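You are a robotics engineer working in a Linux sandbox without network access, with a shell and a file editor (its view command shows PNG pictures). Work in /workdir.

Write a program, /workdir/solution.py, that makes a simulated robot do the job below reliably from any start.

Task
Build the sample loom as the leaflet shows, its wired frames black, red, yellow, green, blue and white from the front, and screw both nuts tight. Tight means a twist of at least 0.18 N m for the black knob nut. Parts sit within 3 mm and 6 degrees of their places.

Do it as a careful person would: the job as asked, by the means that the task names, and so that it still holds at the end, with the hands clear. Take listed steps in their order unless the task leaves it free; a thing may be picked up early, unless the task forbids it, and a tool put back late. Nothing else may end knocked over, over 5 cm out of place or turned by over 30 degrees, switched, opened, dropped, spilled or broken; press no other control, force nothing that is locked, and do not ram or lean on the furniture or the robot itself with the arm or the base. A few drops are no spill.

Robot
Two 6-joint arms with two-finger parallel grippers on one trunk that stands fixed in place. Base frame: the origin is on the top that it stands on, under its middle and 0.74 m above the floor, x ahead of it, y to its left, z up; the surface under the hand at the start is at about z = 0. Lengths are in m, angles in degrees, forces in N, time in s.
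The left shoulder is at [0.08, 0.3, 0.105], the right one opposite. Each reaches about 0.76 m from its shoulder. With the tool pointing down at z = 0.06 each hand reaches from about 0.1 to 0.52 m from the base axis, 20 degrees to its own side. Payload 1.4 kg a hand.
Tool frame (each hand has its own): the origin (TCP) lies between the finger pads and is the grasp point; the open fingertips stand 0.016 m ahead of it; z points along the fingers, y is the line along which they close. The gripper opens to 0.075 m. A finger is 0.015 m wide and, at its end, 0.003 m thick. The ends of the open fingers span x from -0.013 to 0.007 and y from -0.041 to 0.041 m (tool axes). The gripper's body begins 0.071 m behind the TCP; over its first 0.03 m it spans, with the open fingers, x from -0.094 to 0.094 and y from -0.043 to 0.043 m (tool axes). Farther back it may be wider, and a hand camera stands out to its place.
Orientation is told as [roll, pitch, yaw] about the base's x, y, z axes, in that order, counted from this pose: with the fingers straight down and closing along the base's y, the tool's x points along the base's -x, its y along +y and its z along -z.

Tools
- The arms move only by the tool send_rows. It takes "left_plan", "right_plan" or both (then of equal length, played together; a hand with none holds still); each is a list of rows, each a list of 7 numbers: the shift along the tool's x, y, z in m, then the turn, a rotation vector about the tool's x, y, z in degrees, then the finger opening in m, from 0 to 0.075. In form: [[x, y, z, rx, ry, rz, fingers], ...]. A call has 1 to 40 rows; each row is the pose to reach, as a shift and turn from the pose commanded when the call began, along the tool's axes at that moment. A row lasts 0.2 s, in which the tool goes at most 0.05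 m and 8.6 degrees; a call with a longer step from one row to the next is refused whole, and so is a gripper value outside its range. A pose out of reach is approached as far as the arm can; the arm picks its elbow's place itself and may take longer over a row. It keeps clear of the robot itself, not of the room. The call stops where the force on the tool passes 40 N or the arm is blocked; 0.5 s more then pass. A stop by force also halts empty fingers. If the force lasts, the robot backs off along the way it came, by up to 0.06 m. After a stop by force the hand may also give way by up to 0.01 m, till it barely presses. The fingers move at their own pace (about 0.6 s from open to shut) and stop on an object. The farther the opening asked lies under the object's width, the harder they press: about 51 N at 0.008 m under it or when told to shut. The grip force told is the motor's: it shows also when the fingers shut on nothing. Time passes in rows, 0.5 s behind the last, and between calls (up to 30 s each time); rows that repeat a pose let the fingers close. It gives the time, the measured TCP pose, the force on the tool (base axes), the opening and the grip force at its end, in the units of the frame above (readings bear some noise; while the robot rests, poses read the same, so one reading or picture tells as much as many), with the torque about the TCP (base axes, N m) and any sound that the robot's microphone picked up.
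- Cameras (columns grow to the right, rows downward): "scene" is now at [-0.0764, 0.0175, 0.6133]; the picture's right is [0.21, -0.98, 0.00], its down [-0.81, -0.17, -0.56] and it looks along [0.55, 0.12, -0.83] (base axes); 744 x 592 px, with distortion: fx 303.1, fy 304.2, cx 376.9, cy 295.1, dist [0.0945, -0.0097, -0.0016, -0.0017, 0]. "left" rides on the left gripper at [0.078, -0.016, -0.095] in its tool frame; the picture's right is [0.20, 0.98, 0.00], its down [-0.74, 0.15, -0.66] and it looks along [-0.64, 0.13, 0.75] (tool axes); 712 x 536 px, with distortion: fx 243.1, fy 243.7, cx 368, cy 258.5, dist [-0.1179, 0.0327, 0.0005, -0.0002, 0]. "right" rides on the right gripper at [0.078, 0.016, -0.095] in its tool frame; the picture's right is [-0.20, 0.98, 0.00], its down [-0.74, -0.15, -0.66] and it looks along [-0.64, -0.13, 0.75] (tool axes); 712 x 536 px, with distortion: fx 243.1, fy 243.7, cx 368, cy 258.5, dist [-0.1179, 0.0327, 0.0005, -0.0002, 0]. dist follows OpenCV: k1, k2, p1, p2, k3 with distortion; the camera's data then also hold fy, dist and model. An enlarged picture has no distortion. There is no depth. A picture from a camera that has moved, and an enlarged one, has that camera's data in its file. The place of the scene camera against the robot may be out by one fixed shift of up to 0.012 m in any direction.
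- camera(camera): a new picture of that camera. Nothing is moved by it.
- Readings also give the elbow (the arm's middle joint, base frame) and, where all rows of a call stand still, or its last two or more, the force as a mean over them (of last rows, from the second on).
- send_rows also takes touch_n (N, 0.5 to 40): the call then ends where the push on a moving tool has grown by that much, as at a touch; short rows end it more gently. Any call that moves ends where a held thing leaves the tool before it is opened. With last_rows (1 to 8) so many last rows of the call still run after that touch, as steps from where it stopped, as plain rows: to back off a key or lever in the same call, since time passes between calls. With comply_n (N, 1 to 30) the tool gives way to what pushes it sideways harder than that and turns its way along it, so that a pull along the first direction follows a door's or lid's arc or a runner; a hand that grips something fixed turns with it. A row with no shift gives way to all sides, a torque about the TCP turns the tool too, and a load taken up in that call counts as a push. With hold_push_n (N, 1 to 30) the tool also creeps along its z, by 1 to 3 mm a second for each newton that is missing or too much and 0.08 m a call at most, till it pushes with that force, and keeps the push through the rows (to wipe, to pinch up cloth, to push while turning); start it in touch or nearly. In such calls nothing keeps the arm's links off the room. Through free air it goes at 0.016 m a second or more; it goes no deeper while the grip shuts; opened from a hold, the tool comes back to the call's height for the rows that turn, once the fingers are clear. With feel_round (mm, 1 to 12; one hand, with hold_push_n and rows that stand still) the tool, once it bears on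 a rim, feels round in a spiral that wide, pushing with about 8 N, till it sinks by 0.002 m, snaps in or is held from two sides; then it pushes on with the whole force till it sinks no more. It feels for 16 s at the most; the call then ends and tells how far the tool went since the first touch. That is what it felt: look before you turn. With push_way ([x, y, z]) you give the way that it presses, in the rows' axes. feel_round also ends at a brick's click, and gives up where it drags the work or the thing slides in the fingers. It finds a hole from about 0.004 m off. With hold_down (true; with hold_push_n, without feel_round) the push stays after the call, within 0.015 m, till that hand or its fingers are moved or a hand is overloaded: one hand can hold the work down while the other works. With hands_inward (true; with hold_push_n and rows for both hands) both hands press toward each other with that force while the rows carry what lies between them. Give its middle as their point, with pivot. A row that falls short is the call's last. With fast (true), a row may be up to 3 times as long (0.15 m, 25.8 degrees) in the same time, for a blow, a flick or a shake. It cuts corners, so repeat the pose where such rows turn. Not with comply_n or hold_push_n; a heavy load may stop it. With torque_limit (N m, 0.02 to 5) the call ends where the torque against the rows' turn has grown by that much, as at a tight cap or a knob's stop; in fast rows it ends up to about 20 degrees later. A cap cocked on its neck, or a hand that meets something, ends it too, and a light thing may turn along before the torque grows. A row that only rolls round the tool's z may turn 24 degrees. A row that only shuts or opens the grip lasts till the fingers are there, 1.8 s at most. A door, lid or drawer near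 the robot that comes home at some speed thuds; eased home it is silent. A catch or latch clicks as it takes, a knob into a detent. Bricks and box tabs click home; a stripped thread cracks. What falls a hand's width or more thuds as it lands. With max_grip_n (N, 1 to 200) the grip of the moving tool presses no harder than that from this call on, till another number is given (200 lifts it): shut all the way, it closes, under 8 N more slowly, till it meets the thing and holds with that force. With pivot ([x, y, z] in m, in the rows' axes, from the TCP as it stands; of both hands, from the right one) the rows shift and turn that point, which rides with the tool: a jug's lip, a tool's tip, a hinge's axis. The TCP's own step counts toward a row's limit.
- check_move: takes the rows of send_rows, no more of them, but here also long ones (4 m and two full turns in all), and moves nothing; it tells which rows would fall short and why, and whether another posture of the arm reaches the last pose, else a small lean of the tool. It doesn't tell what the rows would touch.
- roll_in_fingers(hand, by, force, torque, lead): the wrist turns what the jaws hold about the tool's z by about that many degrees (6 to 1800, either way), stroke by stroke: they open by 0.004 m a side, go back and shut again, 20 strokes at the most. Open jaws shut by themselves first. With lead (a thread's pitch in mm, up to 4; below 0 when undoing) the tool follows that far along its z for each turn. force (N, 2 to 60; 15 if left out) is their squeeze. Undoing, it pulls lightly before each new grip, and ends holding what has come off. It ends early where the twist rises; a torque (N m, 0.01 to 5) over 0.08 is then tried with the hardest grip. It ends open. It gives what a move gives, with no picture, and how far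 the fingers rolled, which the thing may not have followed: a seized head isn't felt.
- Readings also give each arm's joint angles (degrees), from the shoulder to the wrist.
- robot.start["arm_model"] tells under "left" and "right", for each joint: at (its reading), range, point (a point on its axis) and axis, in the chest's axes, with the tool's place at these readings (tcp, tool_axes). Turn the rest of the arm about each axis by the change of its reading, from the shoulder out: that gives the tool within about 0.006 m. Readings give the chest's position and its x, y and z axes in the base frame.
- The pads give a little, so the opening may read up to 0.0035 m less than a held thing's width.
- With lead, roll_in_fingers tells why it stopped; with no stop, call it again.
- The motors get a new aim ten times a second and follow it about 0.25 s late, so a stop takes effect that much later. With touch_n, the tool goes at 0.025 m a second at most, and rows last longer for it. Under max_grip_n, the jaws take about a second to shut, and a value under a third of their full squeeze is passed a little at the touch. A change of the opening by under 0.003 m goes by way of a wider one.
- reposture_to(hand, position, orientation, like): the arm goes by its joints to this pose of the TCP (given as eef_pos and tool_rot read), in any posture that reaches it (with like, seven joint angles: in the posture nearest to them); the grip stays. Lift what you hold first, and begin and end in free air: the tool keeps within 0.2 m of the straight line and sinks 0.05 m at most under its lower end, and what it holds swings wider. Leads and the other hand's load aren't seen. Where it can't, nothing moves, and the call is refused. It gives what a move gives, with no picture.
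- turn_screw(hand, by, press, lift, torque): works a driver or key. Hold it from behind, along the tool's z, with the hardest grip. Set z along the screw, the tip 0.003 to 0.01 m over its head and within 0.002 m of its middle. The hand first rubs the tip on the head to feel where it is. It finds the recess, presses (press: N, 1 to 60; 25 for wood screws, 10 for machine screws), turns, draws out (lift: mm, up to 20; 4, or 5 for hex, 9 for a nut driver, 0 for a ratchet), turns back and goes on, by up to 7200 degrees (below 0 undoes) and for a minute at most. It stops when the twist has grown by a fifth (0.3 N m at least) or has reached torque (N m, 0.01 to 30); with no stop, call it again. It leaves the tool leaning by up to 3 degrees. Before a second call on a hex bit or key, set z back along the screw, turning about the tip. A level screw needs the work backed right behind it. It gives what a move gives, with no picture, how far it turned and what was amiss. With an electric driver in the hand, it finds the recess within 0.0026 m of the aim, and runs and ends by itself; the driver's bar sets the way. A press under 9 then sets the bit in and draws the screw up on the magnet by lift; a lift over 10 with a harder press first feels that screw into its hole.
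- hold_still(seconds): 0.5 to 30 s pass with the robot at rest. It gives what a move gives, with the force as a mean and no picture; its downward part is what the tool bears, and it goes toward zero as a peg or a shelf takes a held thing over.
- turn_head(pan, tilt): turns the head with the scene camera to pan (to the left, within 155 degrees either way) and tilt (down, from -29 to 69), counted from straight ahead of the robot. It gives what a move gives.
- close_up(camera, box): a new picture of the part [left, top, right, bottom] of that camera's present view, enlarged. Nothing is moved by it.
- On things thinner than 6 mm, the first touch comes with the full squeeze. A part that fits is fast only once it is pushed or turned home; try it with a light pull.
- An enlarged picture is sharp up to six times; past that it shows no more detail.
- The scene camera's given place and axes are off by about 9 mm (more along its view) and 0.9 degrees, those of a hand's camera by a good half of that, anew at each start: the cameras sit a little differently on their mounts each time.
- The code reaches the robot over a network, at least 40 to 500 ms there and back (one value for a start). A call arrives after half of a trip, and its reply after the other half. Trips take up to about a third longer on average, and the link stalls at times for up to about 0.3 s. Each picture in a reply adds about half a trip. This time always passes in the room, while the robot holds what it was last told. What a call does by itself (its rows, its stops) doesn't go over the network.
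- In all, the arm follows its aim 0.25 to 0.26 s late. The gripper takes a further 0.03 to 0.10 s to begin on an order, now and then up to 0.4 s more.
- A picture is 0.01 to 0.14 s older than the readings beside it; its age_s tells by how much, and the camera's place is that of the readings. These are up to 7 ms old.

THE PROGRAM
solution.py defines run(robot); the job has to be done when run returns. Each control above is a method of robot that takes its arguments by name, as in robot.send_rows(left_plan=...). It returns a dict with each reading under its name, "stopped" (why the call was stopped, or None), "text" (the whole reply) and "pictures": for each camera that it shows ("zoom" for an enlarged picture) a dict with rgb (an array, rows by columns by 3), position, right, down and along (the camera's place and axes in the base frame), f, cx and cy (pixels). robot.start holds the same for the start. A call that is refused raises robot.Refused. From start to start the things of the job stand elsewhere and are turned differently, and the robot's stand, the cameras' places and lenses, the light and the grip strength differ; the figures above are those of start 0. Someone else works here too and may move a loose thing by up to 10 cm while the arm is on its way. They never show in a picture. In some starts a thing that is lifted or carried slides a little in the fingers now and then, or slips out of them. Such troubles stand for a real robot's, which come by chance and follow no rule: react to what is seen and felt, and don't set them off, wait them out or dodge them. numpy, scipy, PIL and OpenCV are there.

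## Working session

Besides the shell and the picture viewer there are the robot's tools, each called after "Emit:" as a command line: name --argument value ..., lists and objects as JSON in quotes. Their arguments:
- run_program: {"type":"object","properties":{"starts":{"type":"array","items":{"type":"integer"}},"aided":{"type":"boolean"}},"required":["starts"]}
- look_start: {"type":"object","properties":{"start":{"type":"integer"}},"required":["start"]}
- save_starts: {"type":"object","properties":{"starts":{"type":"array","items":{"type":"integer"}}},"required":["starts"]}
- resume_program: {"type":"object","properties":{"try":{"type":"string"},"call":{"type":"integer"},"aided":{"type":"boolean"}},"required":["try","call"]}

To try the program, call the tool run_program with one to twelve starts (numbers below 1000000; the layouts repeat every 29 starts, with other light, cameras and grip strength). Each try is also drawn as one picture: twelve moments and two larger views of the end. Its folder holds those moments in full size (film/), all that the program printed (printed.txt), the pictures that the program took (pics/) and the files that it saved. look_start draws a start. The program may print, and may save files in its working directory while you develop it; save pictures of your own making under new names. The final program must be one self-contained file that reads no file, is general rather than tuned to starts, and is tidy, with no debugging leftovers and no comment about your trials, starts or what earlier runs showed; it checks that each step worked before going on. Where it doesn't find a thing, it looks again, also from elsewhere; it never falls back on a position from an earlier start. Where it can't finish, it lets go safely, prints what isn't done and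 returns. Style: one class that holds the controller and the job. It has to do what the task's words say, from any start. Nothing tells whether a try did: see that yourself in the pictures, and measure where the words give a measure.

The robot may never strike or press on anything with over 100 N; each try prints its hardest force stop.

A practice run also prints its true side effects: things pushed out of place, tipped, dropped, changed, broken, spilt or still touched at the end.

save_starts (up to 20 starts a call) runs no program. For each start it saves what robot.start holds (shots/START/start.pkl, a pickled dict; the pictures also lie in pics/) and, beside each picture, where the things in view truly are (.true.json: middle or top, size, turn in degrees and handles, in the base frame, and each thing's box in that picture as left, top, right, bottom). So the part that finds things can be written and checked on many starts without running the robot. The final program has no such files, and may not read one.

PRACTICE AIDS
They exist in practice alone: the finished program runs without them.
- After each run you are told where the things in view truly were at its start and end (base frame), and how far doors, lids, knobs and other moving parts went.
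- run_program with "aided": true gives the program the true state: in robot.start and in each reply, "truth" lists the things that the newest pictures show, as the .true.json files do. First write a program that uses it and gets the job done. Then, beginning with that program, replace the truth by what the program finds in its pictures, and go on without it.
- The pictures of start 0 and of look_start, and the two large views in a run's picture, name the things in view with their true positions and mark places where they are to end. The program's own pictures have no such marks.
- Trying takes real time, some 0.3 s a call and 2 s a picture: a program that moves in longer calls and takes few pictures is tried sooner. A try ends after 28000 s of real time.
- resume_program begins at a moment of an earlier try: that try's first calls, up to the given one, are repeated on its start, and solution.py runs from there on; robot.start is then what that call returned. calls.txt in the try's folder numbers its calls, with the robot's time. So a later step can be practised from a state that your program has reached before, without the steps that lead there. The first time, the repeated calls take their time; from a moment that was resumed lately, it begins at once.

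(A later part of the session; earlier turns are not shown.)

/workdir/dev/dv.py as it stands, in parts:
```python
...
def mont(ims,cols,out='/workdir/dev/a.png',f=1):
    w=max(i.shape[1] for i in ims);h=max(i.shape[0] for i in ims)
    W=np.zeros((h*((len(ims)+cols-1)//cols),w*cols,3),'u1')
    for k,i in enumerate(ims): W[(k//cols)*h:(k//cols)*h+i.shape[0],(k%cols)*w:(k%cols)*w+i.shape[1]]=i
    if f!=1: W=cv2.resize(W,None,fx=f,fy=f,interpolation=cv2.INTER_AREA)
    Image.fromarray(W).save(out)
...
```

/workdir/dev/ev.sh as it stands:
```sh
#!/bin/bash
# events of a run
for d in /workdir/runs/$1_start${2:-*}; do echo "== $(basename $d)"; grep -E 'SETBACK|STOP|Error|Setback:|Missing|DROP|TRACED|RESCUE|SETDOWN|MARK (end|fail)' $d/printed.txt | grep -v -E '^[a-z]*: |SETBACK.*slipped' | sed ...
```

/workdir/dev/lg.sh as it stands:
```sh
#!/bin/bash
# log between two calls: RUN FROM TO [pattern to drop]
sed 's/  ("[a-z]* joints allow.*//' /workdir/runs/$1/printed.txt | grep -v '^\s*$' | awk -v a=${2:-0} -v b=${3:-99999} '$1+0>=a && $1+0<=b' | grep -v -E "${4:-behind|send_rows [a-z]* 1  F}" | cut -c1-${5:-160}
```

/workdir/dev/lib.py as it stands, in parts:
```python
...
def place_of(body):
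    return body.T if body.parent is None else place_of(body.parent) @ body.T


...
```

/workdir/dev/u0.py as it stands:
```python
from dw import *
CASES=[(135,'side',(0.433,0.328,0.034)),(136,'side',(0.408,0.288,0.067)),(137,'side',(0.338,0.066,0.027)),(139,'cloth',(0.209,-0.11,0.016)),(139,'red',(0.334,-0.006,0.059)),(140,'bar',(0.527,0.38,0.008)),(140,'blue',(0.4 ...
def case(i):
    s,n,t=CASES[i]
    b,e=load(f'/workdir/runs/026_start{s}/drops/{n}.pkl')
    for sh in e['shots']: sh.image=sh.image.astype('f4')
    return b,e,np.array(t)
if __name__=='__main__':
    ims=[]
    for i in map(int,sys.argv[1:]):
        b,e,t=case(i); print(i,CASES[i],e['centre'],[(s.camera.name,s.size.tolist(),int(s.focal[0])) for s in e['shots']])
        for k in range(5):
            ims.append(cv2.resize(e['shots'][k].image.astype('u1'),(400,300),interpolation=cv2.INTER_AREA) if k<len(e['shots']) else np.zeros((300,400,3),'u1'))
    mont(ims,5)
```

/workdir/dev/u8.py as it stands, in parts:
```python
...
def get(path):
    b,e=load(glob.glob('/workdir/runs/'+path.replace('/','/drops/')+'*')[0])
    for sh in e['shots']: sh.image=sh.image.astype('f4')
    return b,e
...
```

```bash
cd /workdir; dev/lg.sh 028_start18 1120 1230 'xxxx' 170 | head -120
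```

```text
1120 2366.4   see scene base+side+side OK score 0.67 sup 0.67 n 1003  [0.0 -0.0 0.0 | 0.00 -0.00 0.02] cpu 0.2
1120 2366.4   see scene rail OK score 0.57 sup 0.61 n 387  [-0.0 -0.4 -0.0 | -0.13 -0.43 -0.01] cpu 0.1
1120 2366.4  at [0.6 -0.1 31.8 | 2.25 0.38 0.08] +- [0.1 0.1 0.1 | 0.05 0.14 0.06] in hand [0.0 -0.0 0.5 | -0.24 -0.09 0.17]
1121 2369.1    . send_rows left 1  F [0.0, -0.6, 0.1] M [0.06, 0.03, 0.01] w 0.0389 55.0 
1121 2369.1       behind [ 0.07  0.17  0.32 -0.34 -0.56 -0.13]
1122 2370.2    . send_rows left 1  F [0.9, -1.5, 0.0] M [0.04, -0.01, 0.02] w 0.0389 55.1 
1122 2370.2       behind [ 0.05  0.2   0.23  0.12 -0.69 -0.06]
1123 2371.3    . send_rows left 1  F [-2.1, 0.6, -0.8] M [0.05, 0.01, -0.01] w 0.0389 54.9 
1123 2371.3       behind [ 0.06  0.17  0.16 -0.58 -0.67  0.47]
1124 2372.4    . send_rows left 1  F [-1.0, 0.2, -1.5] M [0.04, 0.0, 0.02] w 0.0389 55.3 
1124 2372.4       behind [ 0.16 -0.01 -0.54 -0.67 -0.73  0.4 ]
1125 2373.4    . send_rows left 1  F [-1.5, 0.4, -2.7] M [0.03, -0.04, 0.02] w 0.0389 55.2 
1125 2373.4       behind [ 0.09 -0.16 -0.09 -0.45 -0.71  0.49]
1126 2374.5    . send_rows left 1  F [0.5, 0.4, -0.6] M [0.01, 0.0, 0.01] w 0.0389 55.2 
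1126 2374.5       behind [ 0.09 -0.16 -0.07 -0.56 -0.67  0.17]
1127 2375.6    . send_rows left 1  F [-1.6, 0.7, -1.6] M [0.04, 0.01, -0.02] w 0.0389 54.7 
1127 2375.6       behind [ 0.07 -0.11 -0.16 -0.45 -0.7  -0.29]
1127 2375.6   settled [0.2 -0.0 0.6 | -0.18 1.01 0.15]
1128 2377.7    . send_rows left 6  F [2.4, -0.2, 1.1] M [0.01, 0.07, 0.0] w 0.0389 55.2 
1128 2377.7       behind [-0.27 -1.12  0.74 -1.04  0.37 -0.03]
1129 2377.7   see left base+side+side OK score 0.65 sup 0.67 n 814  [1.3 -1.4 0.6 | -0.16 -0.39 0.27] cpu 0.8
1129 2377.7   see left rail OK score 0.62 sup 0.62 n 195  [0.0 0.4 -0.2 | 0.04 0.31 -0.01] cpu 0.2
1130 2377.7   see scene base+side+side OK score 0.65 sup 0.67 n 948  [0.1 0.4 0.1 | 0.01 -0.01 -0.01] cpu 0.1
1130 2377.7   see scene rail OK score 0.61 sup 0.63 n 388  [-0.1 -0.4 -0.1 | -0.09 -0.26 0.03] cpu 0.0
1130 2377.7  at [-0.7 0.5 21.3 | 2.79 0.61 -0.30] +- [0.1 0.1 0.1 | 0.05 0.14 0.06] in hand [0.0 0.0 0.4 | -0.02 -0.15 0.04]
1131 2377.7   see left base+side+side OK score 0.66 sup 0.67 n 794  [0.2 -0.1 0.1 | -0.01 -0.01 0.04] cpu 0.1
1131 2377.7   see left rail OK score 0.61 sup 0.62 n 196  [-0.0 0.3 0.0 | 0.07 0.17 -0.01] cpu 0.1
1132 2377.7   see scene base+side+side OK score 0.66 sup 0.66 n 951  [-0.1 0.0 0.0 | 0.01 -0.01 -0.02] cpu 0.1
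1132 2377.7   see scene rail OK score 0.63 sup 0.64 n 388  [-0.1 -0.3 -0.1 | -0.07 -0.21 0.05] cpu 0.1
1132 2377.7  at [-0.8 0.5 21.3 | 2.81 0.64 -0.28] +- [0.1 0.1 0.1 | 0.05 0.14 0.06] in hand [0.0 -0.0 0.3 | -0.02 -0.17 0.08]
1133 2382.8    . send_rows left 3  F [1.4, 0.7, 0.1] M [0.06, 0.01, 0.0] w 0.0389 55.2 
1133 2382.8       behind [ 0.2  -0.82  0.27 -0.7  -0.98  0.28]
1134 2384.3    . send_rows left 3  F [0.7, -0.3, 0.1] M [0.09, 0.04, -0.01] w 0.0389 55.3 
1134 2384.3       behind [ 0.31 -1.01  0.97 -1.38 -0.97 -0.1 ]
1135 2386.0    . send_rows left 4  F [2.1, -0.4, 0.7] M [0.02, 0.01, -0.03] w 0.0389 54.6 
1135 2386.0       behind [ 0.25 -0.92  0.96 -1.13 -0.78 -0.16]
1136 2386.0   see left base+side+side OK score 0.61 sup 0.63 n 684  [-0.6 0.1 -0.5 | 0.01 0.09 -0.01] cpu 0.7
1136 2386.0   see left rail OK score 0.66 sup 0.66 n 179  [0.1 0.3 0.2 | 0.13 0.08 -0.04] cpu 0.2
1137 2386.0   see scene base+side+side OK score 0.65 sup 0.66 n 863  [-0.3 -0.0 0.1 | 0.01 -0.01 -0.11] cpu 0.2
1137 2386.0   see scene rail OK score 0.58 sup 0.62 n 371  [-0.2 -0.6 0.1 | -0.07 -0.31 0.05] cpu 0.0
1137 2386.0  at [0.2 0.2 0.7 | 0.03 0.20 -0.01] +- [0.1 0.1 0.1 | 0.06 0.14 0.06] in hand [0.0 -0.0 0.6 | -0.17 -0.14 0.18]
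1138 2389.6    . send_rows left 1  F [1.7, -1.1, 1.4] M [0.03, -0.01, 0.0] w 0.0558 0.0 
1138 2389.6       behind [ 0.14 -0.67  0.37 -0.46 -0.35 -0.11]
1139 2391.5    . send_rows left 5  F [-2.0, 1.0, -1.8] M [0.0, -0.02, -0.02] w 0.0558 0.1 
1139 2391.5       behind [ 0.09  0.34 -0.44  0.4  -0.3  -0.14]
1140 2391.5   see left base+side+side OK score 0.66 sup 0.66 n 683  [-0.1 -0.0 -0.2 | -0.03 0.04 0.04] cpu 0.7
1140 2391.5   see left rail OK score 0.61 sup 0.61 n 231  [-0.1 -0.1 -0.6 | -0.33 0.35 0.07] cpu 0.2
1141 2391.5   see scene base+side+side OK score 0.66 sup 0.66 n 873  [-0.0 -0.0 0.0 | 0.01 -0.01 -0.02] cpu 0.1
1141 2391.5   see scene rail OK score 0.57 sup 0.60 n 406  [-0.1 -0.5 0.2 | -0.07 -0.39 0.06] cpu 0.0
1141 2391.5  lies rail [0.2 0.2 137.3 | -0.13 -0.10 -179.94]
1141 2391.5 MARK s13_25
1141 2391.5 PICK nut left cost 1.2  grip [-5.51  3.18 11.63] [ 0.61 -0.35 -0.71] [0.5  0.87 0.  ] w 29 lift [ 0.  0. 30.]
1142 2398.4    . send_rows left 18  F [-0.4, 0.2, 1.0] M [-0.01, 0.0, 0.0] w 0.0528 0.1 
1142 2398.4       behind [ 0.19  0.74  0.5  -0.83  0.31  0.73]
1143 2399.5    . reposture_to left   F [-0.1, 0.5, 1.5] M [-0.01, -0.01, -0.02] w 0.0528 0.1 
1144 2399.5   see left nut OK score 0.55 sup 0.55 n 133  [-0.4 1.3 -0.3 | 0.11 -0.07 0.00] cpu 0.2
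1145 2401.2    . send_rows left 1  F [0.0, -0.2, 0.8] M [-0.03, 0.03, 0.02] w 0.0528 0.0 
1145 2401.2       behind [ 0.31  0.6   0.2  -0.1   0.18 -0.2 ]
1145 2401.2   settled [-0.0 -0.3 -0.7 | 0.08 -0.19 0.06]
1146 2403.1    . send_rows left 5  F [0.0, -0.1, 0.8] M [-0.01, 0.06, 0.05] w 0.0528 0.0 
1146 2403.1       behind [ 0.12  0.58  0.79 -1.14 -0.31 -0.14]
1147 2403.1   see left nut OK score 0.66 sup 0.66 n 121  [0.3 0.1 -0.6 | 0.16 0.18 0.00] cpu 0.1
1148 2404.9    . send_rows left 1  F [0.5, 0.6, 1.0] M [0.01, 0.0, -0.03] w 0.0528 0.1 
1148 2404.9       behind [-0.38  0.59  0.57 -0.62  0.56 -0.32]
1148 2404.9   settled [0.3 0.0 0.5 | -0.35 0.08 -0.09]
1149 2406.2    . send_rows left 1 {'max_grip_n': 200} F [-0.5, -0.1, 1.6] M [-0.01, 0.05, -0.02] w 0.0277 55.1 
1149 2406.2       behind [-0.23  0.65  0.47 -0.61  0.37 -0.28]
1150 2408.3    . send_rows left 6  F [0.2, -0.3, -1.0] M [-0.02, 0.0, 0.03] w 0.0277 55.2 
1150 2408.3       behind [-0.17 -0.79 -0.87  0.6   0.2  -0.28]
1151 2408.3   see left nut OK score 0.82 sup 0.82 n 106  [0.6 -0.3 -0.2 | 0.17 -0.00 0.01] cpu 0.2
1152 2415.0    . send_rows left 24  F [-3.6, 1.4, -3.3] M [-0.01, 0.01, 0.0] w 0.0277 54.6 
1152 2415.0       behind [-0.35  0.25 -0.4   0.19  0.55  0.41]
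1152 2415.0 DROP nut 23 33 [453.15 117.43 228.1 ]
1153 2416.2    . send_rows left 1  F [-0.8, 1.5, -1.2] M [0.01, -0.01, -0.02] w 0.0528 0.1  ('heard', 'thud')
1153 2416.2       behind [-0.27  0.15 -0.02  0.1   0.48  0.3 ]
1154 2417.8    . send_rows left 1  F [0.3, -0.8, -0.1] M [-0.02, 0.0, -0.03] w 0.0 39.0 
1154 2417.8       behind [-0.27  0.15 -0.02  0.1   0.48  0.3 ]
1154 2417.8 SETBACK nut it slipped out of the fingers
1155 2419.3    . send_rows left 1 {'max_grip_n': 200} F [-0.7, 0.6, -0.8] M [-0.02, -0.01, -0.02] w 0.0413 0.0 
1155 2419.3       behind [-0.27  0.15 -0.02  0.1   0.48  0.3 ]
1156 2421.2    . send_rows left 5  F [-2.1, 2.6, -1.6] M [-0.04, 0.0, 0.02] w 0.0413 0.0 
1156 2421.2       behind [-0.28  0.49 -0.43  0.31  0.48  0.51]
1156 2421.2 MARK s13_26
1156 2421.2 TRACK nut [453.49 116.61 229.32]
1157 2429.6    . send_rows left 37  F [0.4, 0.8, -0.1] M [0.03, 0.04, 0.04] w 0.0413 0.0 
1157 2429.6       behind [ 0.22 -0.47  0.81  0.18 -0.2  -0.32]
1158 2430.7    . reposture_to left   F [0.1, 0.4, 0.3] M [0.05, 0.01, 0.01] w 0.0413 0.1 
1159 2430.7   see scene rack+side+side+base+stand+rail OK score 0.56 sup 0.64 n 1736  [0.3 1.3 -0.1 | 0.06 -0.00 0.06] cpu 0.2
1160 2439.1    . send_rows right 34  F [-3.2, -0.5, -1.6] M [-0.03, -0.01, 0.0] w 0.0749 0.0 
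1161 2441.0    . send_rows right 5  F [0.8, -0.1, 0.6] M [-0.02, 0.04, 0.0] w 0.0749 0.0 
1161 2441.0       behind [ 0.31  0.14  0.22 -0.05  0.3   0.35]
1162 2442.1    . reposture_to right   F [1.1, -0.4, 0.6] M [-0.02, 0.0, 0.01] w 0.0749 0.0 
1163 2442.1   see right rack+side+side+base+stand+rail OK score 0.67 sup 0.68 n 1014  [0.2 0.7 -0.9 | 0.05 0.18 0.20] cpu 0.2
1164 2450.6    . send_rows right 34  F [-0.3, -2.0, 0.8] M [-0.01, -0.03, -0.02] w 0.0749 0.0 
1165 2452.5    . send_rows right 5  F [1.3, -1.2, -0.2] M [-0.01, -0.01, 0.0] w 0.0749 0.2 
1165 2452.5       behind [-0.37 -0.5   0.08  0.16 -0.35 -0.3 ]
1166 2453.6    . reposture_to right   F [0.0, -0.8, 0.9] M [0.0, -0.02, 0.01] w 0.0749 0.0 
1167 2461.0    . send_rows left 33  F [0.2, 0.3, -0.4] M [0.02, 0.04, 0.02] w 0.0749 0.0 
1167 2461.0       behind [-0.22 -0.56  0.29 -0.16 -0.3  -0.28]
1168 2462.1    . reposture_to left   F [1.2, 0.1, 0.7] M [0.04, -0.02, 0.0] w 0.0749 0.0 
1169 2462.1   see left rack+side+side+base+stand+rail OK score 0.64 sup 0.65 n 1472  [-0.5 0.2 -1.0 | 0.09 -0.02 -0.04] cpu 0.3
1170 2467.2    . send_rows left 16  F [-1.9, 1.4, -0.9] M [-0.02, -0.04, -0.04] w 0.0749 0.0 
1170 2467.2       behind [-0.15  0.41 -0.37  0.24  0.33  0.6 ]
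1171 2468.3    . reposture_to left   F [-2.4, 1.2, -1.5] M [-0.03, -0.03, -0.06] w 0.0749 0.1 
1172 2468.3   see left rack+side+side+base+stand+rail OK score 0.62 sup 0.62 n 907  [-0.3 0.7 -0.6 | -0.01 0.07 0.11] cpu 0.2
1173 2474.4    . send_rows left 22  F [1.1, 0.6, 1.9] M [-0.01, 0.0, -0.01] w 0.0749 0.0 
1173 2474.4       behind [ 0.4  -0.47  0.62 -0.14 -0.45 -0.75]
1174 2475.4    . reposture_to left   F [1.4, -1.2, -0.2] M [0.03, 0.05, -0.01] w 0.0749 0.1 
1175 2475.4   see left rack+side+side+base+stand+rail OK score 0.60 sup 0.61 n 1336  [-0.1 1.4 -2.4 | 0.22 -0.07 0.10] cpu 0.3
1175 2475.4 TRACED nut True [447.25 295.96   7.75] up [-0.    0.05  1.  ] [0.57 0.57 0.57 0.56] cpu 48
1175 2475.4 PICK nut left cost 1.7  grip [-5.98  2.18 11.63] [ 0.66 -0.24 -0.71] [0.34 0.94 0.  ] w 29 lift [ 0.  0. 30.]
1176 2509.4    . send_rows left 13  F [-1.0, -0.2, 0.5] M [-0.01, 0.08, -0.01] w 0.0531 0.0 
1176 2509.4       behind [ 0.1   0.56 -0.44 -0.47 -0.57 -0.44]
1177 2510.5    . reposture_to left   F [0.0, -0.4, 0.2] M [0.02, 0.02, -0.03] w 0.0531 0.0 
1178 2510.5   see left nut OK score 0.38 sup 0.39 n 138 wide 0.38 [-3.8 3.5 -3.8 | -2.93 0.12 0.01] cpu 0.6
1179 2512.6    . send_rows left 1  F [-2.1, -0.9, 0.7] M [0.05, 0.01, 0.0] w 0.0531 0.1 
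1179 2512.6       behind [ 0.2   0.87 -1.    0.54 -0.58  0.18]
1180 2513.7    . send_rows left 1  F [-1.1, 0.0, -0.4] M [0.0, -0.02, 0.01] w 0.0531 0.1 
1180 2513.7       behind [ 0.22  1.12 -1.21  0.83 -0.72  0.05]
1181 2514.8    . send_rows left 1  F [-0.3, -1.0, 0.3] M [0.01, 0.01, 0.04] w 0.0531 0.1 
```

```bash
cd /workdir; dev/lg.sh 028_start18 1176 1270 'behind|send_rows|reposture|base\+side' 170 | head -70
```

```text
1178 2510.5   see left nut OK score 0.38 sup 0.39 n 138 wide 0.38 [-3.8 3.5 -3.8 | -2.93 0.12 0.01] cpu 0.6
1185 2519.2   settled [-0.3 -1.0 -0.9 | 1.23 -0.22 1.27]
1187 2521.1   see left nut OK score 0.46 sup 0.47 n 51 wide 0.49 [-0.3 -0.6 -2.1 | -0.06 -0.06 -0.01] cpu 0.3
1188 2523.1   settled [0.1 0.9 0.9 | -0.02 -0.04 -0.09]
1191 2526.6   see left nut OK score 0.60 sup 0.64 n 55  [-1.0 0.9 5.2 | 1.81 4.35 0.11] cpu 0.2
1194 2535.7   see left nut OK score 0.59 sup 0.60 n 54  [-0.3 -0.3 -0.0 | -0.07 0.62 -0.07] cpu 0.1
1195 2535.7   see left nut OK score 0.57 sup 0.57 n 52  [0.4 -0.3 -0.1 | -0.34 0.05 -0.01] cpu 0.0
1196 2535.7   see scene nut FAIL None  [0.0 0.0 0.0 | 0.00 0.00 0.00] cpu 0.0
1196 2535.7  at [-3.0 -0.6 20.4 | 1.07 1.02 49.51] +- [0.4 0.4 0.1 | 0.48 0.45 0.50] in hand [3.0 0.1 3.1 | -0.26 -5.26 0.27]
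1203 2546.0   settled [-0.0 -0.8 -1.6 | 0.56 0.02 1.45]
1204 2546.0   see left nut OK score 0.58 sup 0.58 n 50  [0.1 -0.2 0.0 | 0.08 0.11 -0.04] cpu 0.0
1205 2546.0   see scene nut FAIL None  [0.0 0.0 0.0 | 0.00 0.00 0.00] cpu 0.0
1205 2546.0  at [0.2 -1.2 14.2 | 0.81 0.30 51.39] +- [0.4 0.3 0.1 | 0.41 0.41 0.50] in hand [3.2 0.2 3.0 | -0.16 -5.40 0.12]
1209 2551.8   settled [-0.4 0.1 0.4 | 0.41 0.36 1.91]
1210 2551.8   see left nut OK score 0.59 sup 0.59 n 52  [-0.0 0.0 -0.0 | 0.00 -0.02 0.00] cpu 0.0
1211 2551.8   see scene nut FAIL None  [0.0 0.0 0.0 | 0.00 0.00 0.00] cpu 0.0
1211 2551.8  at [-0.6 -0.2 16.1 | 0.36 0.44 51.88] +- [0.3 0.3 0.1 | 0.40 0.39 0.50] in hand [3.1 0.1 3.0 | -0.09 -5.38 0.06]
1213 2555.3   settled [-0.0 0.2 0.8 | 0.39 -0.03 1.63]
1214 2555.3   see left nut OK score 0.58 sup 0.58 n 52  [0.1 0.0 -0.0 | -0.01 0.14 0.01] cpu 0.0
1215 2555.3   see scene nut FAIL None  [0.0 0.0 0.0 | 0.00 0.00 0.00] cpu 0.0
1215 2555.3  at [-0.0 -0.2 16.7 | 0.41 0.29 51.68] +- [0.3 0.3 0.1 | 0.39 0.39 0.50] in hand [3.1 0.0 3.0 | -0.09 -5.50 0.08]
1218 2566.3   see left nut OK score 0.60 sup 0.61 n 51  [0.1 0.4 -0.0 | 0.19 0.09 0.10] cpu 0.0
1219 2566.3   see scene nut FAIL score 0.18 sup 0.18 n 35  [0.0 0.0 0.0 | 0.00 0.00 0.00] cpu 0.0
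1219 2566.3  at [-1.2 -2.8 12.7 | -0.27 0.05 -49.94] +- [0.4 0.4 0.1 | 0.50 0.47 0.51] in hand [3.1 -0.3 3.0 | 0.13 -5.68 -0.02]
1219 2566.3 SETBACK nut it does not go down
1220 2569.8 MARK s13_27
1223 2576.2   see left nut OK score 0.60 sup 0.61 n 56  [-0.8 -0.0 0.1 | -0.56 -0.27 -0.05] cpu 0.0
1224 2576.2   see left nut OK score 0.58 sup 0.58 n 51  [0.4 -0.2 -0.1 | -0.04 0.39 -0.01] cpu 0.0
1225 2576.2   see scene nut FAIL None  [0.0 0.0 0.0 | 0.00 0.00 0.00] cpu 0.0
1225 2576.2  at [-1.1 -2.4 26.3 | 0.04 -0.21 49.83] +- [0.4 0.4 0.1 | 0.48 0.48 0.51] in hand [2.7 0.1 3.2 | -0.21 -5.59 0.21]
1227 2581.2   settled [0.3 0.1 -0.6 | 0.20 -0.41 -0.20]
1228 2581.2   see left nut OK score 0.59 sup 0.59 n 53  [0.2 -0.1 0.0 | 0.04 -0.02 -0.01] cpu 0.0
1229 2581.2   see scene nut FAIL None  [0.0 0.0 0.0 | 0.00 0.00 0.00] cpu 0.0
1229 2581.2  at [0.5 0.5 15.4 | 0.51 -0.54 49.78] +- [0.3 0.3 0.1 | 0.40 0.40 0.50] in hand [2.9 0.1 3.1 | -0.10 -5.59 0.09]
1231 2584.9   settled [0.1 0.1 -0.4 | 0.12 -0.15 -0.58]
1232 2584.9   see left nut OK score 0.58 sup 0.58 n 53  [0.1 -0.1 -0.0 | 0.00 0.04 -0.01] cpu 0.0
1233 2584.9   see scene nut FAIL None  [0.0 0.0 0.0 | 0.00 0.00 0.00] cpu 0.0
1233 2584.9  at [-0.5 -0.5 15.3 | 0.21 0.05 49.26] +- [0.3 0.3 0.1 | 0.40 0.39 0.50] in hand [2.9 0.1 3.0 | -0.08 -5.64 0.06]
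1234 2587.3   settled [0.3 -0.2 0.4 | -0.16 -0.15 -0.34]
1237 2597.0   see left nut OK score 0.58 sup 0.59 n 50  [0.0 0.2 0.0 | 0.27 0.13 0.04] cpu 0.0
1238 2597.0   see scene nut FAIL score 0.19 sup 0.19 n 33  [0.0 0.0 0.0 | 0.00 0.00 0.00] cpu 0.0
1238 2597.0  at [-1.3 -2.0 12.7 | -0.48 -0.03 -49.89] +- [0.4 0.4 0.1 | 0.51 0.50 0.51] in hand [2.9 -0.1 3.0 | 0.14 -5.87 -0.10]
1238 2597.0 SETBACK nut it does not go down
1239 2600.5 MARK s13_28
1242 2607.5   see left nut OK score 0.59 sup 0.59 n 56  [-0.4 -0.0 -0.0 | -0.23 -0.02 -0.03] cpu 0.1
1243 2607.5   see left nut OK score 0.60 sup 0.60 n 52  [0.3 -0.1 0.0 | 0.07 -0.18 0.00] cpu 0.0
1244 2607.5   see scene nut FAIL None  [0.0 0.0 0.0 | 0.00 0.00 0.00] cpu 0.0
1244 2607.5  at [-1.6 -0.8 25.7 | 0.29 -0.35 49.75] +- [0.4 0.4 0.1 | 0.46 0.45 0.50] in hand [2.9 -0.0 3.0 | 0.06 -5.63 -0.07]
1248 2614.6   settled [0.1 -0.3 -0.8 | -0.32 0.31 0.07]
1249 2614.6   see left nut OK score 0.60 sup 0.60 n 51  [0.1 -0.1 -0.0 | -0.19 0.08 -0.01] cpu 0.0
1250 2614.6   see scene nut FAIL None  [0.0 0.0 0.0 | 0.00 0.00 0.00] cpu 0.0
1250 2614.6  at [0.1 -0.5 14.5 | -0.71 0.25 49.98] +- [0.4 0.3 0.1 | 0.40 0.40 0.50] in hand [3.0 0.0 2.9 | -0.11 -5.64 0.10]
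1253 2619.4   settled [-0.4 -0.2 0.7 | -0.54 0.39 -0.82]
1254 2619.4   see left nut OK score 0.59 sup 0.59 n 51  [0.1 0.0 -0.0 | 0.06 0.01 0.01] cpu 0.0
1255 2619.4   see scene nut FAIL None  [0.0 0.0 0.0 | 0.00 0.00 0.00] cpu 0.0
1255 2619.4  at [-0.2 -0.4 16.6 | -0.50 0.09 49.29] +- [0.3 0.3 0.1 | 0.39 0.40 0.50] in hand [3.0 -0.0 2.8 | -0.02 -5.67 0.03]
1258 2630.3   see left nut OK score 0.58 sup 0.58 n 50  [0.1 0.3 0.1 | 0.36 0.12 0.07] cpu 0.0
1259 2630.3   see scene nut FAIL score 0.21 sup 0.21 n 33  [0.0 0.0 0.0 | 0.00 0.00 0.00] cpu 0.0
1259 2630.3  at [-2.1 -1.8 12.7 | -0.36 0.16 -50.20] +- [0.4 0.4 0.1 | 0.53 0.50 0.51] in hand [3.1 -0.2 2.9 | 0.23 -5.93 -0.16]
1259 2630.3 SETBACK nut it does not go down
1260 2633.9 MARK s13_29
1263 2641.6   see left nut OK score 0.60 sup 0.61 n 56  [-0.7 -0.1 0.1 | -0.38 -0.52 -0.07] cpu 0.1
1264 2641.6   see left nut OK score 0.57 sup 0.57 n 52  [0.4 -0.1 -0.1 | 0.04 0.18 0.01] cpu 0.0
1265 2641.6   see scene nut FAIL None  [0.0 0.0 0.0 | 0.00 0.00 0.00] cpu 0.0
1265 2641.6  at [-1.8 -0.5 25.9 | 0.17 -0.46 49.71] +- [0.4 0.4 0.1 | 0.47 0.46 0.51] in hand [2.9 0.0 3.0 | -0.02 -5.50 0.02]
1267 2646.7   settled [0.2 0.3 -0.6 | -0.39 0.03 0.17]
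1268 2646.7   see left nut OK score 0.59 sup 0.59 n 52  [0.2 -0.0 -0.0 | 0.10 0.08 0.00] cpu 0.0
1269 2646.7   see scene nut FAIL None  [0.0 0.0 0.0 | 0.00 0.00 0.00] cpu 0.0
1269 2646.7  at [-0.6 0.0 15.0 | -0.18 -0.19 50.12] +- [0.3 0.3 0.1 | 0.41 0.40 0.50] in hand [3.0 -0.0 2.9 | 0.04 -5.60 -0.04]
```

```bash
cd /workdir; cat dev/show.py | head -50; ls runs/028_start18/dbg | grep -E '^(1147|1151|1178|1187|1191|1194|1218)'
```

```text
"""show.py RUN pattern... : overlays after refit; pattern = call number[_target substring]"""
import sys; sys.path.insert(0,'/workdir/dev')
from dw import *
run=sys.argv[1]; ims=[]
for p in sys.argv[2:]:
    n,_,t=p.partition('_')
    fs=[f for f in sorted(glob.glob(f'/workdir/runs/{run}/dbg/{int(n):04d}_*.pkl')) if f.endswith(t+'.pkl')]
    b,e=load(fs[-1]); b.rng=np.random.default_rng(0)
    ok=LoomBuilder.see(b,e['shot'],e['targets'],e['enough'],e.get('doubt'))
    print(fs[-1].split('/')[-1],ok)
    im=draw(e['shot'],e['targets'],b.scenery()); ims.append(cv2.resize(im,(712,536)) if im.shape[1]!=712 else im)
mont(ims,2 if len(ims)<=4 else 3,f=1 if len(ims)<=4 else 0.8)
1147_8_left_nut.pkl
1151_9_left_nut.pkl
1178_5_left_nut.pkl
1187_6_left_nut.pkl
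1191_7_left_nut.pkl
1194_8_left_nut.pkl
1218_5_left_base+side+side+rail.pkl
1218_6_left_nut.pkl
```

```bash
cd /workdir; python3 dev/show.py 028_start18 1151_nut 1187_nut 1194_nut 1218_nut
```

```text
1151_9_left_nut.pkl True
1187_6_left_nut.pkl True
1194_8_left_nut.pkl True
1218_6_left_nut.pkl True
```

View /workdir/dev/a.png

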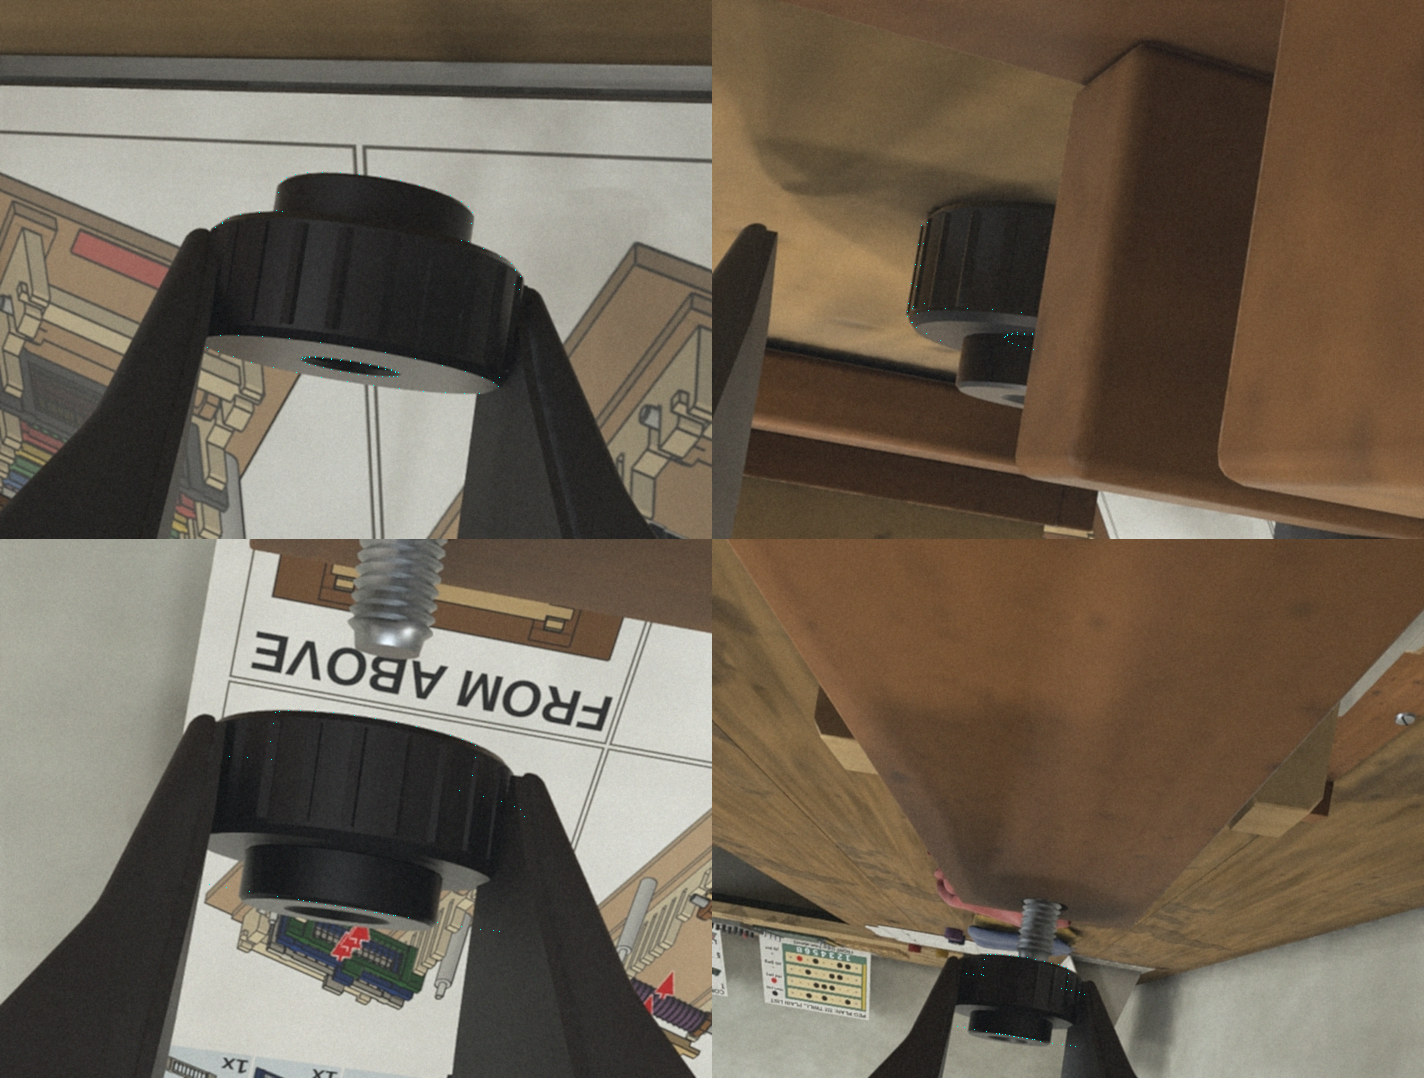

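```bash
cd /workdir; cat dev/u8.py; cat dev/u2.py; dev/ev.sh 028 18 150 80 | tail -42
```

```text
from dw import *
np.set_printoptions(legacy='1.25')
def get(path):
    b,e=load(glob.glob('/workdir/runs/'+path.replace('/','/drops/')+'*')[0])
    for sh in e['shots']: sh.image=sh.image.astype('f4')
    return b,e
if __name__=='__main__':
  ims=[]
  for p in sys.argv[1:]:
    b,e=get(p); real=lib.fit_to_all; res=[]
    def spy(*a): r=real(*a); res.append(r); return r
    lib.fit_to_all=spy; T=trace(e['shots'],e['part'],e['centre'],b.rng); lib.fit_to_all=real
    res.sort(key=lambda r:-r[0]); print(p,e['centre'],None if T is None else (T[:3,3]*1000,T[2,:3]))
    for s,X in res[:6]: print('   %.2f'%s,X[:3,3]*1000,X[2,:3])
    body=make_body('x',res[0][1] if T is None else T,e['part'].shape)
    for k in range(5):
        sh=e['shots'][min(k,len(e['shots'])-1)]
        ims.append(cv2.resize(draw(sh,[body],sh.scenery+[body],2),(400,300),interpolation=cv2.INTER_AREA))
  mont(ims,5)
from u0 import *
np.set_printoptions(legacy='1.25')
ims=[]
for i in map(int,sys.argv[1:]):
    b,e,t=case(i); t0=time.time(); shape=e['part'].shape; shots=e['shots']
    mid=(shape.low+shape.high)/2
    T=trace(shots,e['part'],e['centre'],b.rng)
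    print(i,CASES[i][1],'search %.1f'%(time.time()-t0),None if T is None else ((carry(T,mid[None])[0]-t)*1000,T[2,:3]))
    if T is not None: e['found']=T; pickle.dump(T,open('/tmp/found%d.pkl'%i,'wb'))
509 TRACED white True [174 68 6.62] up [ 1. 0. -0.] [0.74 0.66 0.66 0.32] cpu 14
509 PICK white left cost 4.7 RESCUE w 62 lift [ 0. 0. 30]
527 SETDOWN white [222 -1.67 5. ] up [1. 0. 0.] yaw -59
527 PICK white left cost 4.7 RESCUE w 22 lift [ 0. 0. 30]
545 SETDOWN white [217 14 5. ] up [1. 0. 0.] yaw -49
545 PICK white left cost 4.7 RESCUE w 22 lift [ 0. 0. 30]
563 SETDOWN white [206 112 5. ] up [1. 0. 0.] yaw -57
567 SETBACK white the arm was stopped on its way
567 PICK white right cost 2.2 RESCUE w 22 lift [ 0. 0. 30]
582 . send_rows right 36 w 0.0 41 STOP stopped in row 13 (right hand): the held thing left the tool; the commanded pose is now the measured one ('stop
607 TRACED white True [105 83 7.18] up [ 1. -0. -0.01] [0.75 0.68 0.68 0.29] cpu 17
671 DROP blue 3 30 [ 426 -192 60]
694 TRACED blue True [ 426 -192 5.47] up [-0.01 0. 1. ] [0.72 0.72 0.72 0.72] cpu 19
779 DROP green 22 23 [405 46 156]
804 TRACED green True [399 46 135] up [-1. 0.01 0.01] [0.74 0.67 0.67 0.25] cpu 17
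974 DROP black 18 27 [469 95 272]
998 TRACED black True [466 103 67] up [0.59 0.01 0.81] [0.62 0.58 0.58 0.58] cpu 18
1058 DROP rail 5 39 [361 235 113]
1082 TRACED rail True [377 196 4.96] up [ 0. -0.01 1. ] [0.74 0.74 0.74 0.74] cpu 13
1152 DROP nut 23 33 [453 117 228 ]
1175 TRACED nut True [447 295 7.75] up [-0. 0.05 1. ] [0.57 0.57 0.57 0.56] cpu 48
1219 SETBACK nut it does not go down
1238 SETBACK nut it does not go down
1259 SETBACK nut it does not go down
1273 SETBACK nut it does not go down
1289 SETBACK nut it does not go down
1300 SETDOWN nut [387 200 14] up [-0.94 0.34 0. ] yaw -179
1333 SETBACK nut it does not go down
1347 SETBACK nut it does not go down
1365 SETBACK nut it does not go down
1391 SETBACK nut it does not go down
1408 SETBACK nut it does not go down
1419 SETDOWN nut [331 202 14] up [-0.94 0.34 0. ] yaw -173
1419 PICK nut left cost 4.3 RESCUE w 29 lift [ 0. 0. 30]
1438 SETDOWN nut [323 199 14 ] up [-1. 0. 0.] yaw 74
1469 SETBACK nut it does not go down
1497 SETBACK nut it does not go down
1516 SETBACK nut it does not go down
1533 SETBACK nut it does not go down
1546 SETBACK nut it does not go down
1546 MARK fail
lib.Setback: nut
```

```bash
cd /workdir/dev; cat > u9.py <<'E'
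from u8 import *
b,e=get(sys.argv[1])
for t in b.things: print(t.name,place_of(t)[:3,3]*1000)
print([x.name for x in b.lost])
mont([cv2.resize(sh.image.astype('u1'),(712,536)) for sh in e['shots']],3,f=0.8)
E
python3 u9.py 028_start18/1175; grep -n -i -E 'nut' /workdir/runs/028_start18/printed.txt | head -8
```

```text
mast [0. 0. 0.]
foot [ 60. 300.   0.]
foot [  60. -300.    0.]
rack [ 443.46 -191.78   -0.42]
yellow [380.15  47.    46.13]
red [364.32  46.2   46.26]
side [391.98 -23.91  15.94]
side [383.98 118.51  16.11]
bar [277.76  41.71  68.93]
nut [448.69 269.86   8.01]
base [387.35  47.37   0.07]
leaflet [546.33 148.94   1.14]
stand [359.07 399.32  -0.03]
warp [467.82  51.13  50.45]
cloth [308.76  43.16  51.69]
bar [499.02  53.21  67.2 ]
white [430.1   49.61  45.74]
blue [412.09  48.59  45.88]
green [396.04  47.9   46.01]
black [346.65  45.08  46.39]
rail [388.87  47.61 137.4 ]
['nut']
23:   9   20.7   find nut True [498.77 272.74   8.01] -0.0
24:   9   20.7   find nut True [440.84 271.66   8.01] -0.0
2233:1141 2391.5 PICK nut left cost 1.2  grip [-5.51  3.18 11.63] [ 0.61 -0.35 -0.71] [0.5  0.87 0.  ] w 29 lift [ 0.  0. 30.]
2237:1144 2399.5   see left nut OK score 0.55 sup 0.55 n 133  [-0.4 1.3 -0.3 | 0.11 -0.07 0.00] cpu 0.2
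2243:1147 2403.1   see left nut OK score 0.66 sup 0.66 n 121  [0.3 0.1 -0.6 | 0.16 0.18 0.00] cpu 0.1
2251:1151 2408.3   see left nut OK score 0.82 sup 0.82 n 106  [0.6 -0.3 -0.2 | 0.17 -0.00 0.01] cpu 0.2
2254:1152 2415.0 DROP nut 23 33 [453.15 117.43 228.1 ]
2259:1154 2417.8 SETBACK nut it slipped out of the fingers
```

View /workdir/dev/a.png

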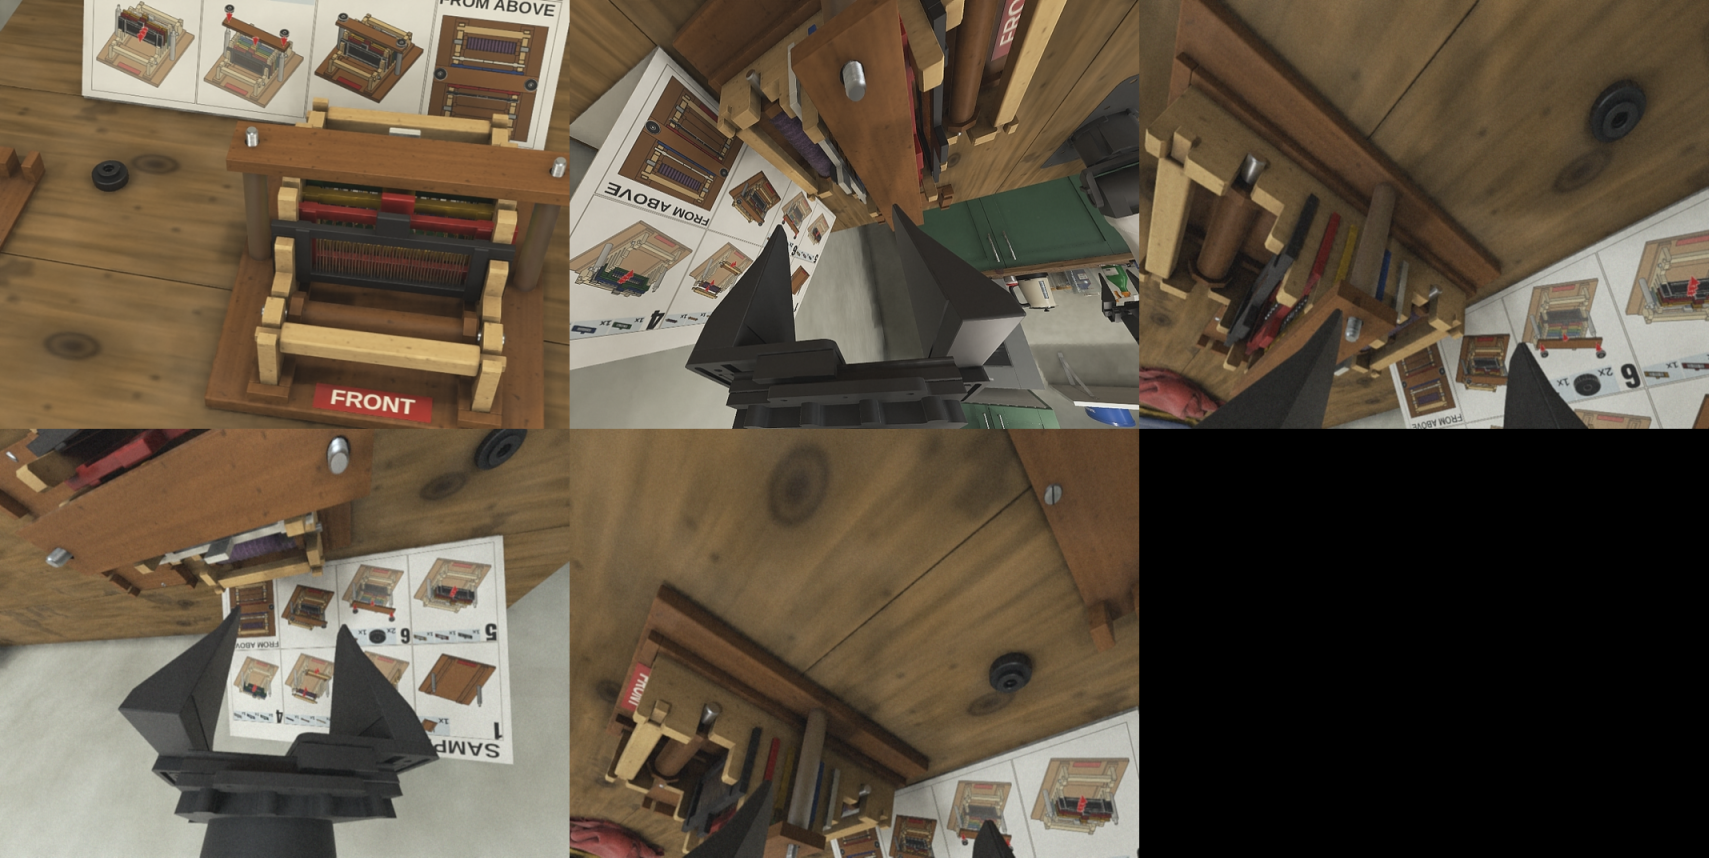

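```bash
cd /workdir/runs; for d in 0*; do n=$(grep -c 'DROP' $d/printed.txt 2>/dev/null); if grep -q -E 'held thing left|slipped out' $d/printed.txt 2>/dev/null; then echo "$d inj=$n: $(grep -E 'held thing left|SETBACK.*slipped|^[a-z]*: it slipped|PICK|DROP' $d/printed.txt | awk '/PICK/{p=$4" "$5} /DROP/{skip=1} /held thing left/{printf "%s@%s(left tool); ",p,$1} /SETBACK.*slipped/{if(!skip && $1!=last) printf "%s@%s; ",p,$1; skip=0} /^[a-z]*: it slipped/{if(p=="")printf "%s; ",$1}' )"; fi; done; ls | wc -l; ls | cut -c1-3 | uniq -c | tr '\n' ' '
```

```text
019_start14 inj=0: side left@92(left tool); 
019_start7 inj=0: side left@25; side left@26(left tool); 
023_start5 inj=0: warp left@111; 
023_start61 inj=0: side left@62; bar right@205; 
023_start62 inj=0: rail left@698(left tool); rail left@700; rail left@718(left tool); rail left@720; 
023_start7 inj=0: cloth right@145(left tool); cloth right@147; 
024_start93 inj=0: warp left@111(left tool); warp left@113; 
024_start97 inj=0: side left@68(left tool); side left@70; 
024_start98 inj=0: side left@71; green right@391(left tool); green right@393; 
026_start135 inj=1: 
026_start136 inj=1: 
026_start137 inj=1: 
026_start138 inj=0: side left@73(left tool); 
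026_start139 inj=2: 
026_start140 inj=2: 
026_start141 inj=2: 
026_start142 inj=2: 
026_start143 inj=2: 
027_start19 inj=0: yellow:; 
028_start18 inj=9: white left@484(left tool); white left@486; white right@582(left tool); white right@584; 
028_start20 inj=1: side left@124(left tool); side left@126; 
028_start21 inj=1: 
028_start23 inj=3: 
75
      1 003       1 004       1 005       1 006       1 007       2 008       1 009       3 010      10 011       1 012       1 013       1 014       1 015       1 016       1 017       1 018       8 019       2 020       3 021       1 022       8 023       9 024       1 025       9 026       2 027       4 028 
```

```bash
cd /workdir/dev; cat u0.py; cat u3.py; ls ../runs/028_start2*/drops; python3 u8.py 028_start20/0144 028_start20/0162 028_start18/0132
```

```text
from dw import *
CASES=[(135,'side',(0.433,0.328,0.034)),(136,'side',(0.408,0.288,0.067)),(137,'side',(0.338,0.066,0.027)),(139,'cloth',(0.209,-0.11,0.016)),(139,'red',(0.334,-0.006,0.059)),(140,'bar',(0.527,0.38,0.008)),(140,'blue',(0.438,0.242,0.085)),(141,'rail',(0.364,0.087,0.136)),(141,'nut',(0.383,-0.057,0.024)),(142,'black',(0.511,-0.111,0.055)),(142,'cloth',(0.137,-0.052,0.016)),(143,'yellow',(0.293,-0.07,0.07)),(143,'bar',(0.28,0.06,0.087))]
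def case(i):
    s,n,t=CASES[i]
    b,e=load(f'/workdir/runs/026_start{s}/drops/{n}.pkl')
    for sh in e['shots']: sh.image=sh.image.astype('f4')
    return b,e,np.array(t)
if __name__=='__main__':
    ims=[]
    for i in map(int,sys.argv[1:]):
        b,e,t=case(i); print(i,CASES[i],e['centre'],[(s.camera.name,s.size.tolist(),int(s.focal[0])) for s in e['shots']])
        for k in range(5):
            ims.append(cv2.resize(e['shots'][k].image.astype('u1'),(400,300),interpolation=cv2.INTER_AREA) if k<len(e['shots']) else np.zeros((300,400,3),'u1'))
    mont(ims,5)
from u0 import *
ims=[]
for i in map(int,sys.argv[1:]):
    b,e,t=case(i); row=[]
    for k in range(5):
        sh=e['shots'][min(k,len(e['shots'])-1)]; l,d=likeness(sh,e['part'].shape)
        im=np.stack([np.clip(l,0,2)*127,np.clip(l,0,2)*127,np.clip(-l,0,2)*70],-1).astype('u1')
        u=pixels(sh,t)/2; im=np.ascontiguousarray(im); cv2.circle(im,tuple(np.clip(u,-999,999).astype(int).tolist()),4,(255,0,0),1)
        row.append(cv2.resize(im,(320,240),interpolation=cv2.INTER_AREA)); ims.append(cv2.resize(sh.image.astype('u1'),(320,240),interpolation=cv2.INTER_AREA))
    ims+=row
mont(ims,5)
../runs/028_start20/drops:
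0050_side.pkl
0144_side.pkl
0162_side.pkl
0198_side.pkl

../runs/028_start21/drops:
0096_side.pkl
0144_side.pkl
0180_side.pkl
0228_side.pkl
0264_side.pkl
0312_side.pkl

../runs/028_start23/drops:
0098_side.pkl
0225_cloth.pkl
0299_bar.pkl
028_start20/0144 [0.44 0.31 0.04] None
   0.25 [338.1  373.41  23.53] [-0.37  0.45  0.82]
   0.24 [582.66 342.29   3.  ] [0. 0. 1.]
   0.23 [563.83 349.91   4.57] [-0.18  0.06  0.98]
   0.23 [337.88 384.47  10.03] [ 0.1 -0.7  0.7]
   0.23 [327.5  373.97  20.79] [-0.25  0.48  0.84]
   0.22 [349.07 381.36   4.93] [-0.09  0.57  0.82]
028_start20/0162 [0.4  0.38 0.04] None
   0.25 [385.07 387.39  -0.25] [-0.01 -0.73  0.68]
   0.23 [366.23 371.37  10.99] [-0.12 -0.45  0.88]
   0.22 [380.67 384.38   0.67] [-0.01  0.6   0.8 ]
   0.22 [362.03 384.75   1.41] [-0.04 -0.59  0.8 ]
   0.21 [382.   349.41   3.  ] [0. 0. 1.]
   0.21 [337.97 379.07   7.2 ] [ 0.03 -0.56  0.83]
028_start18/0132 [ 0.38 -0.08  0.04] None
   0.30 [ 352.69 -180.15    4.79] [ 0.12 -0.    0.99]
   0.27 [357.69 -84.39  54.66] [-0.48 -0.58 -0.66]
   0.27 [357.69 -85.1   55.41] [ 0.45 -0.6   0.66]
   0.25 [ 400.18 -108.79   22.28] [ 0.01 -0.17  0.98]
   0.25 [361.19 -83.58  60.4 ] [ 0.19 -0.67  0.72]
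   0.25 [361.57 -89.65  59.26] [ 0.55 -0.77  0.33]
```

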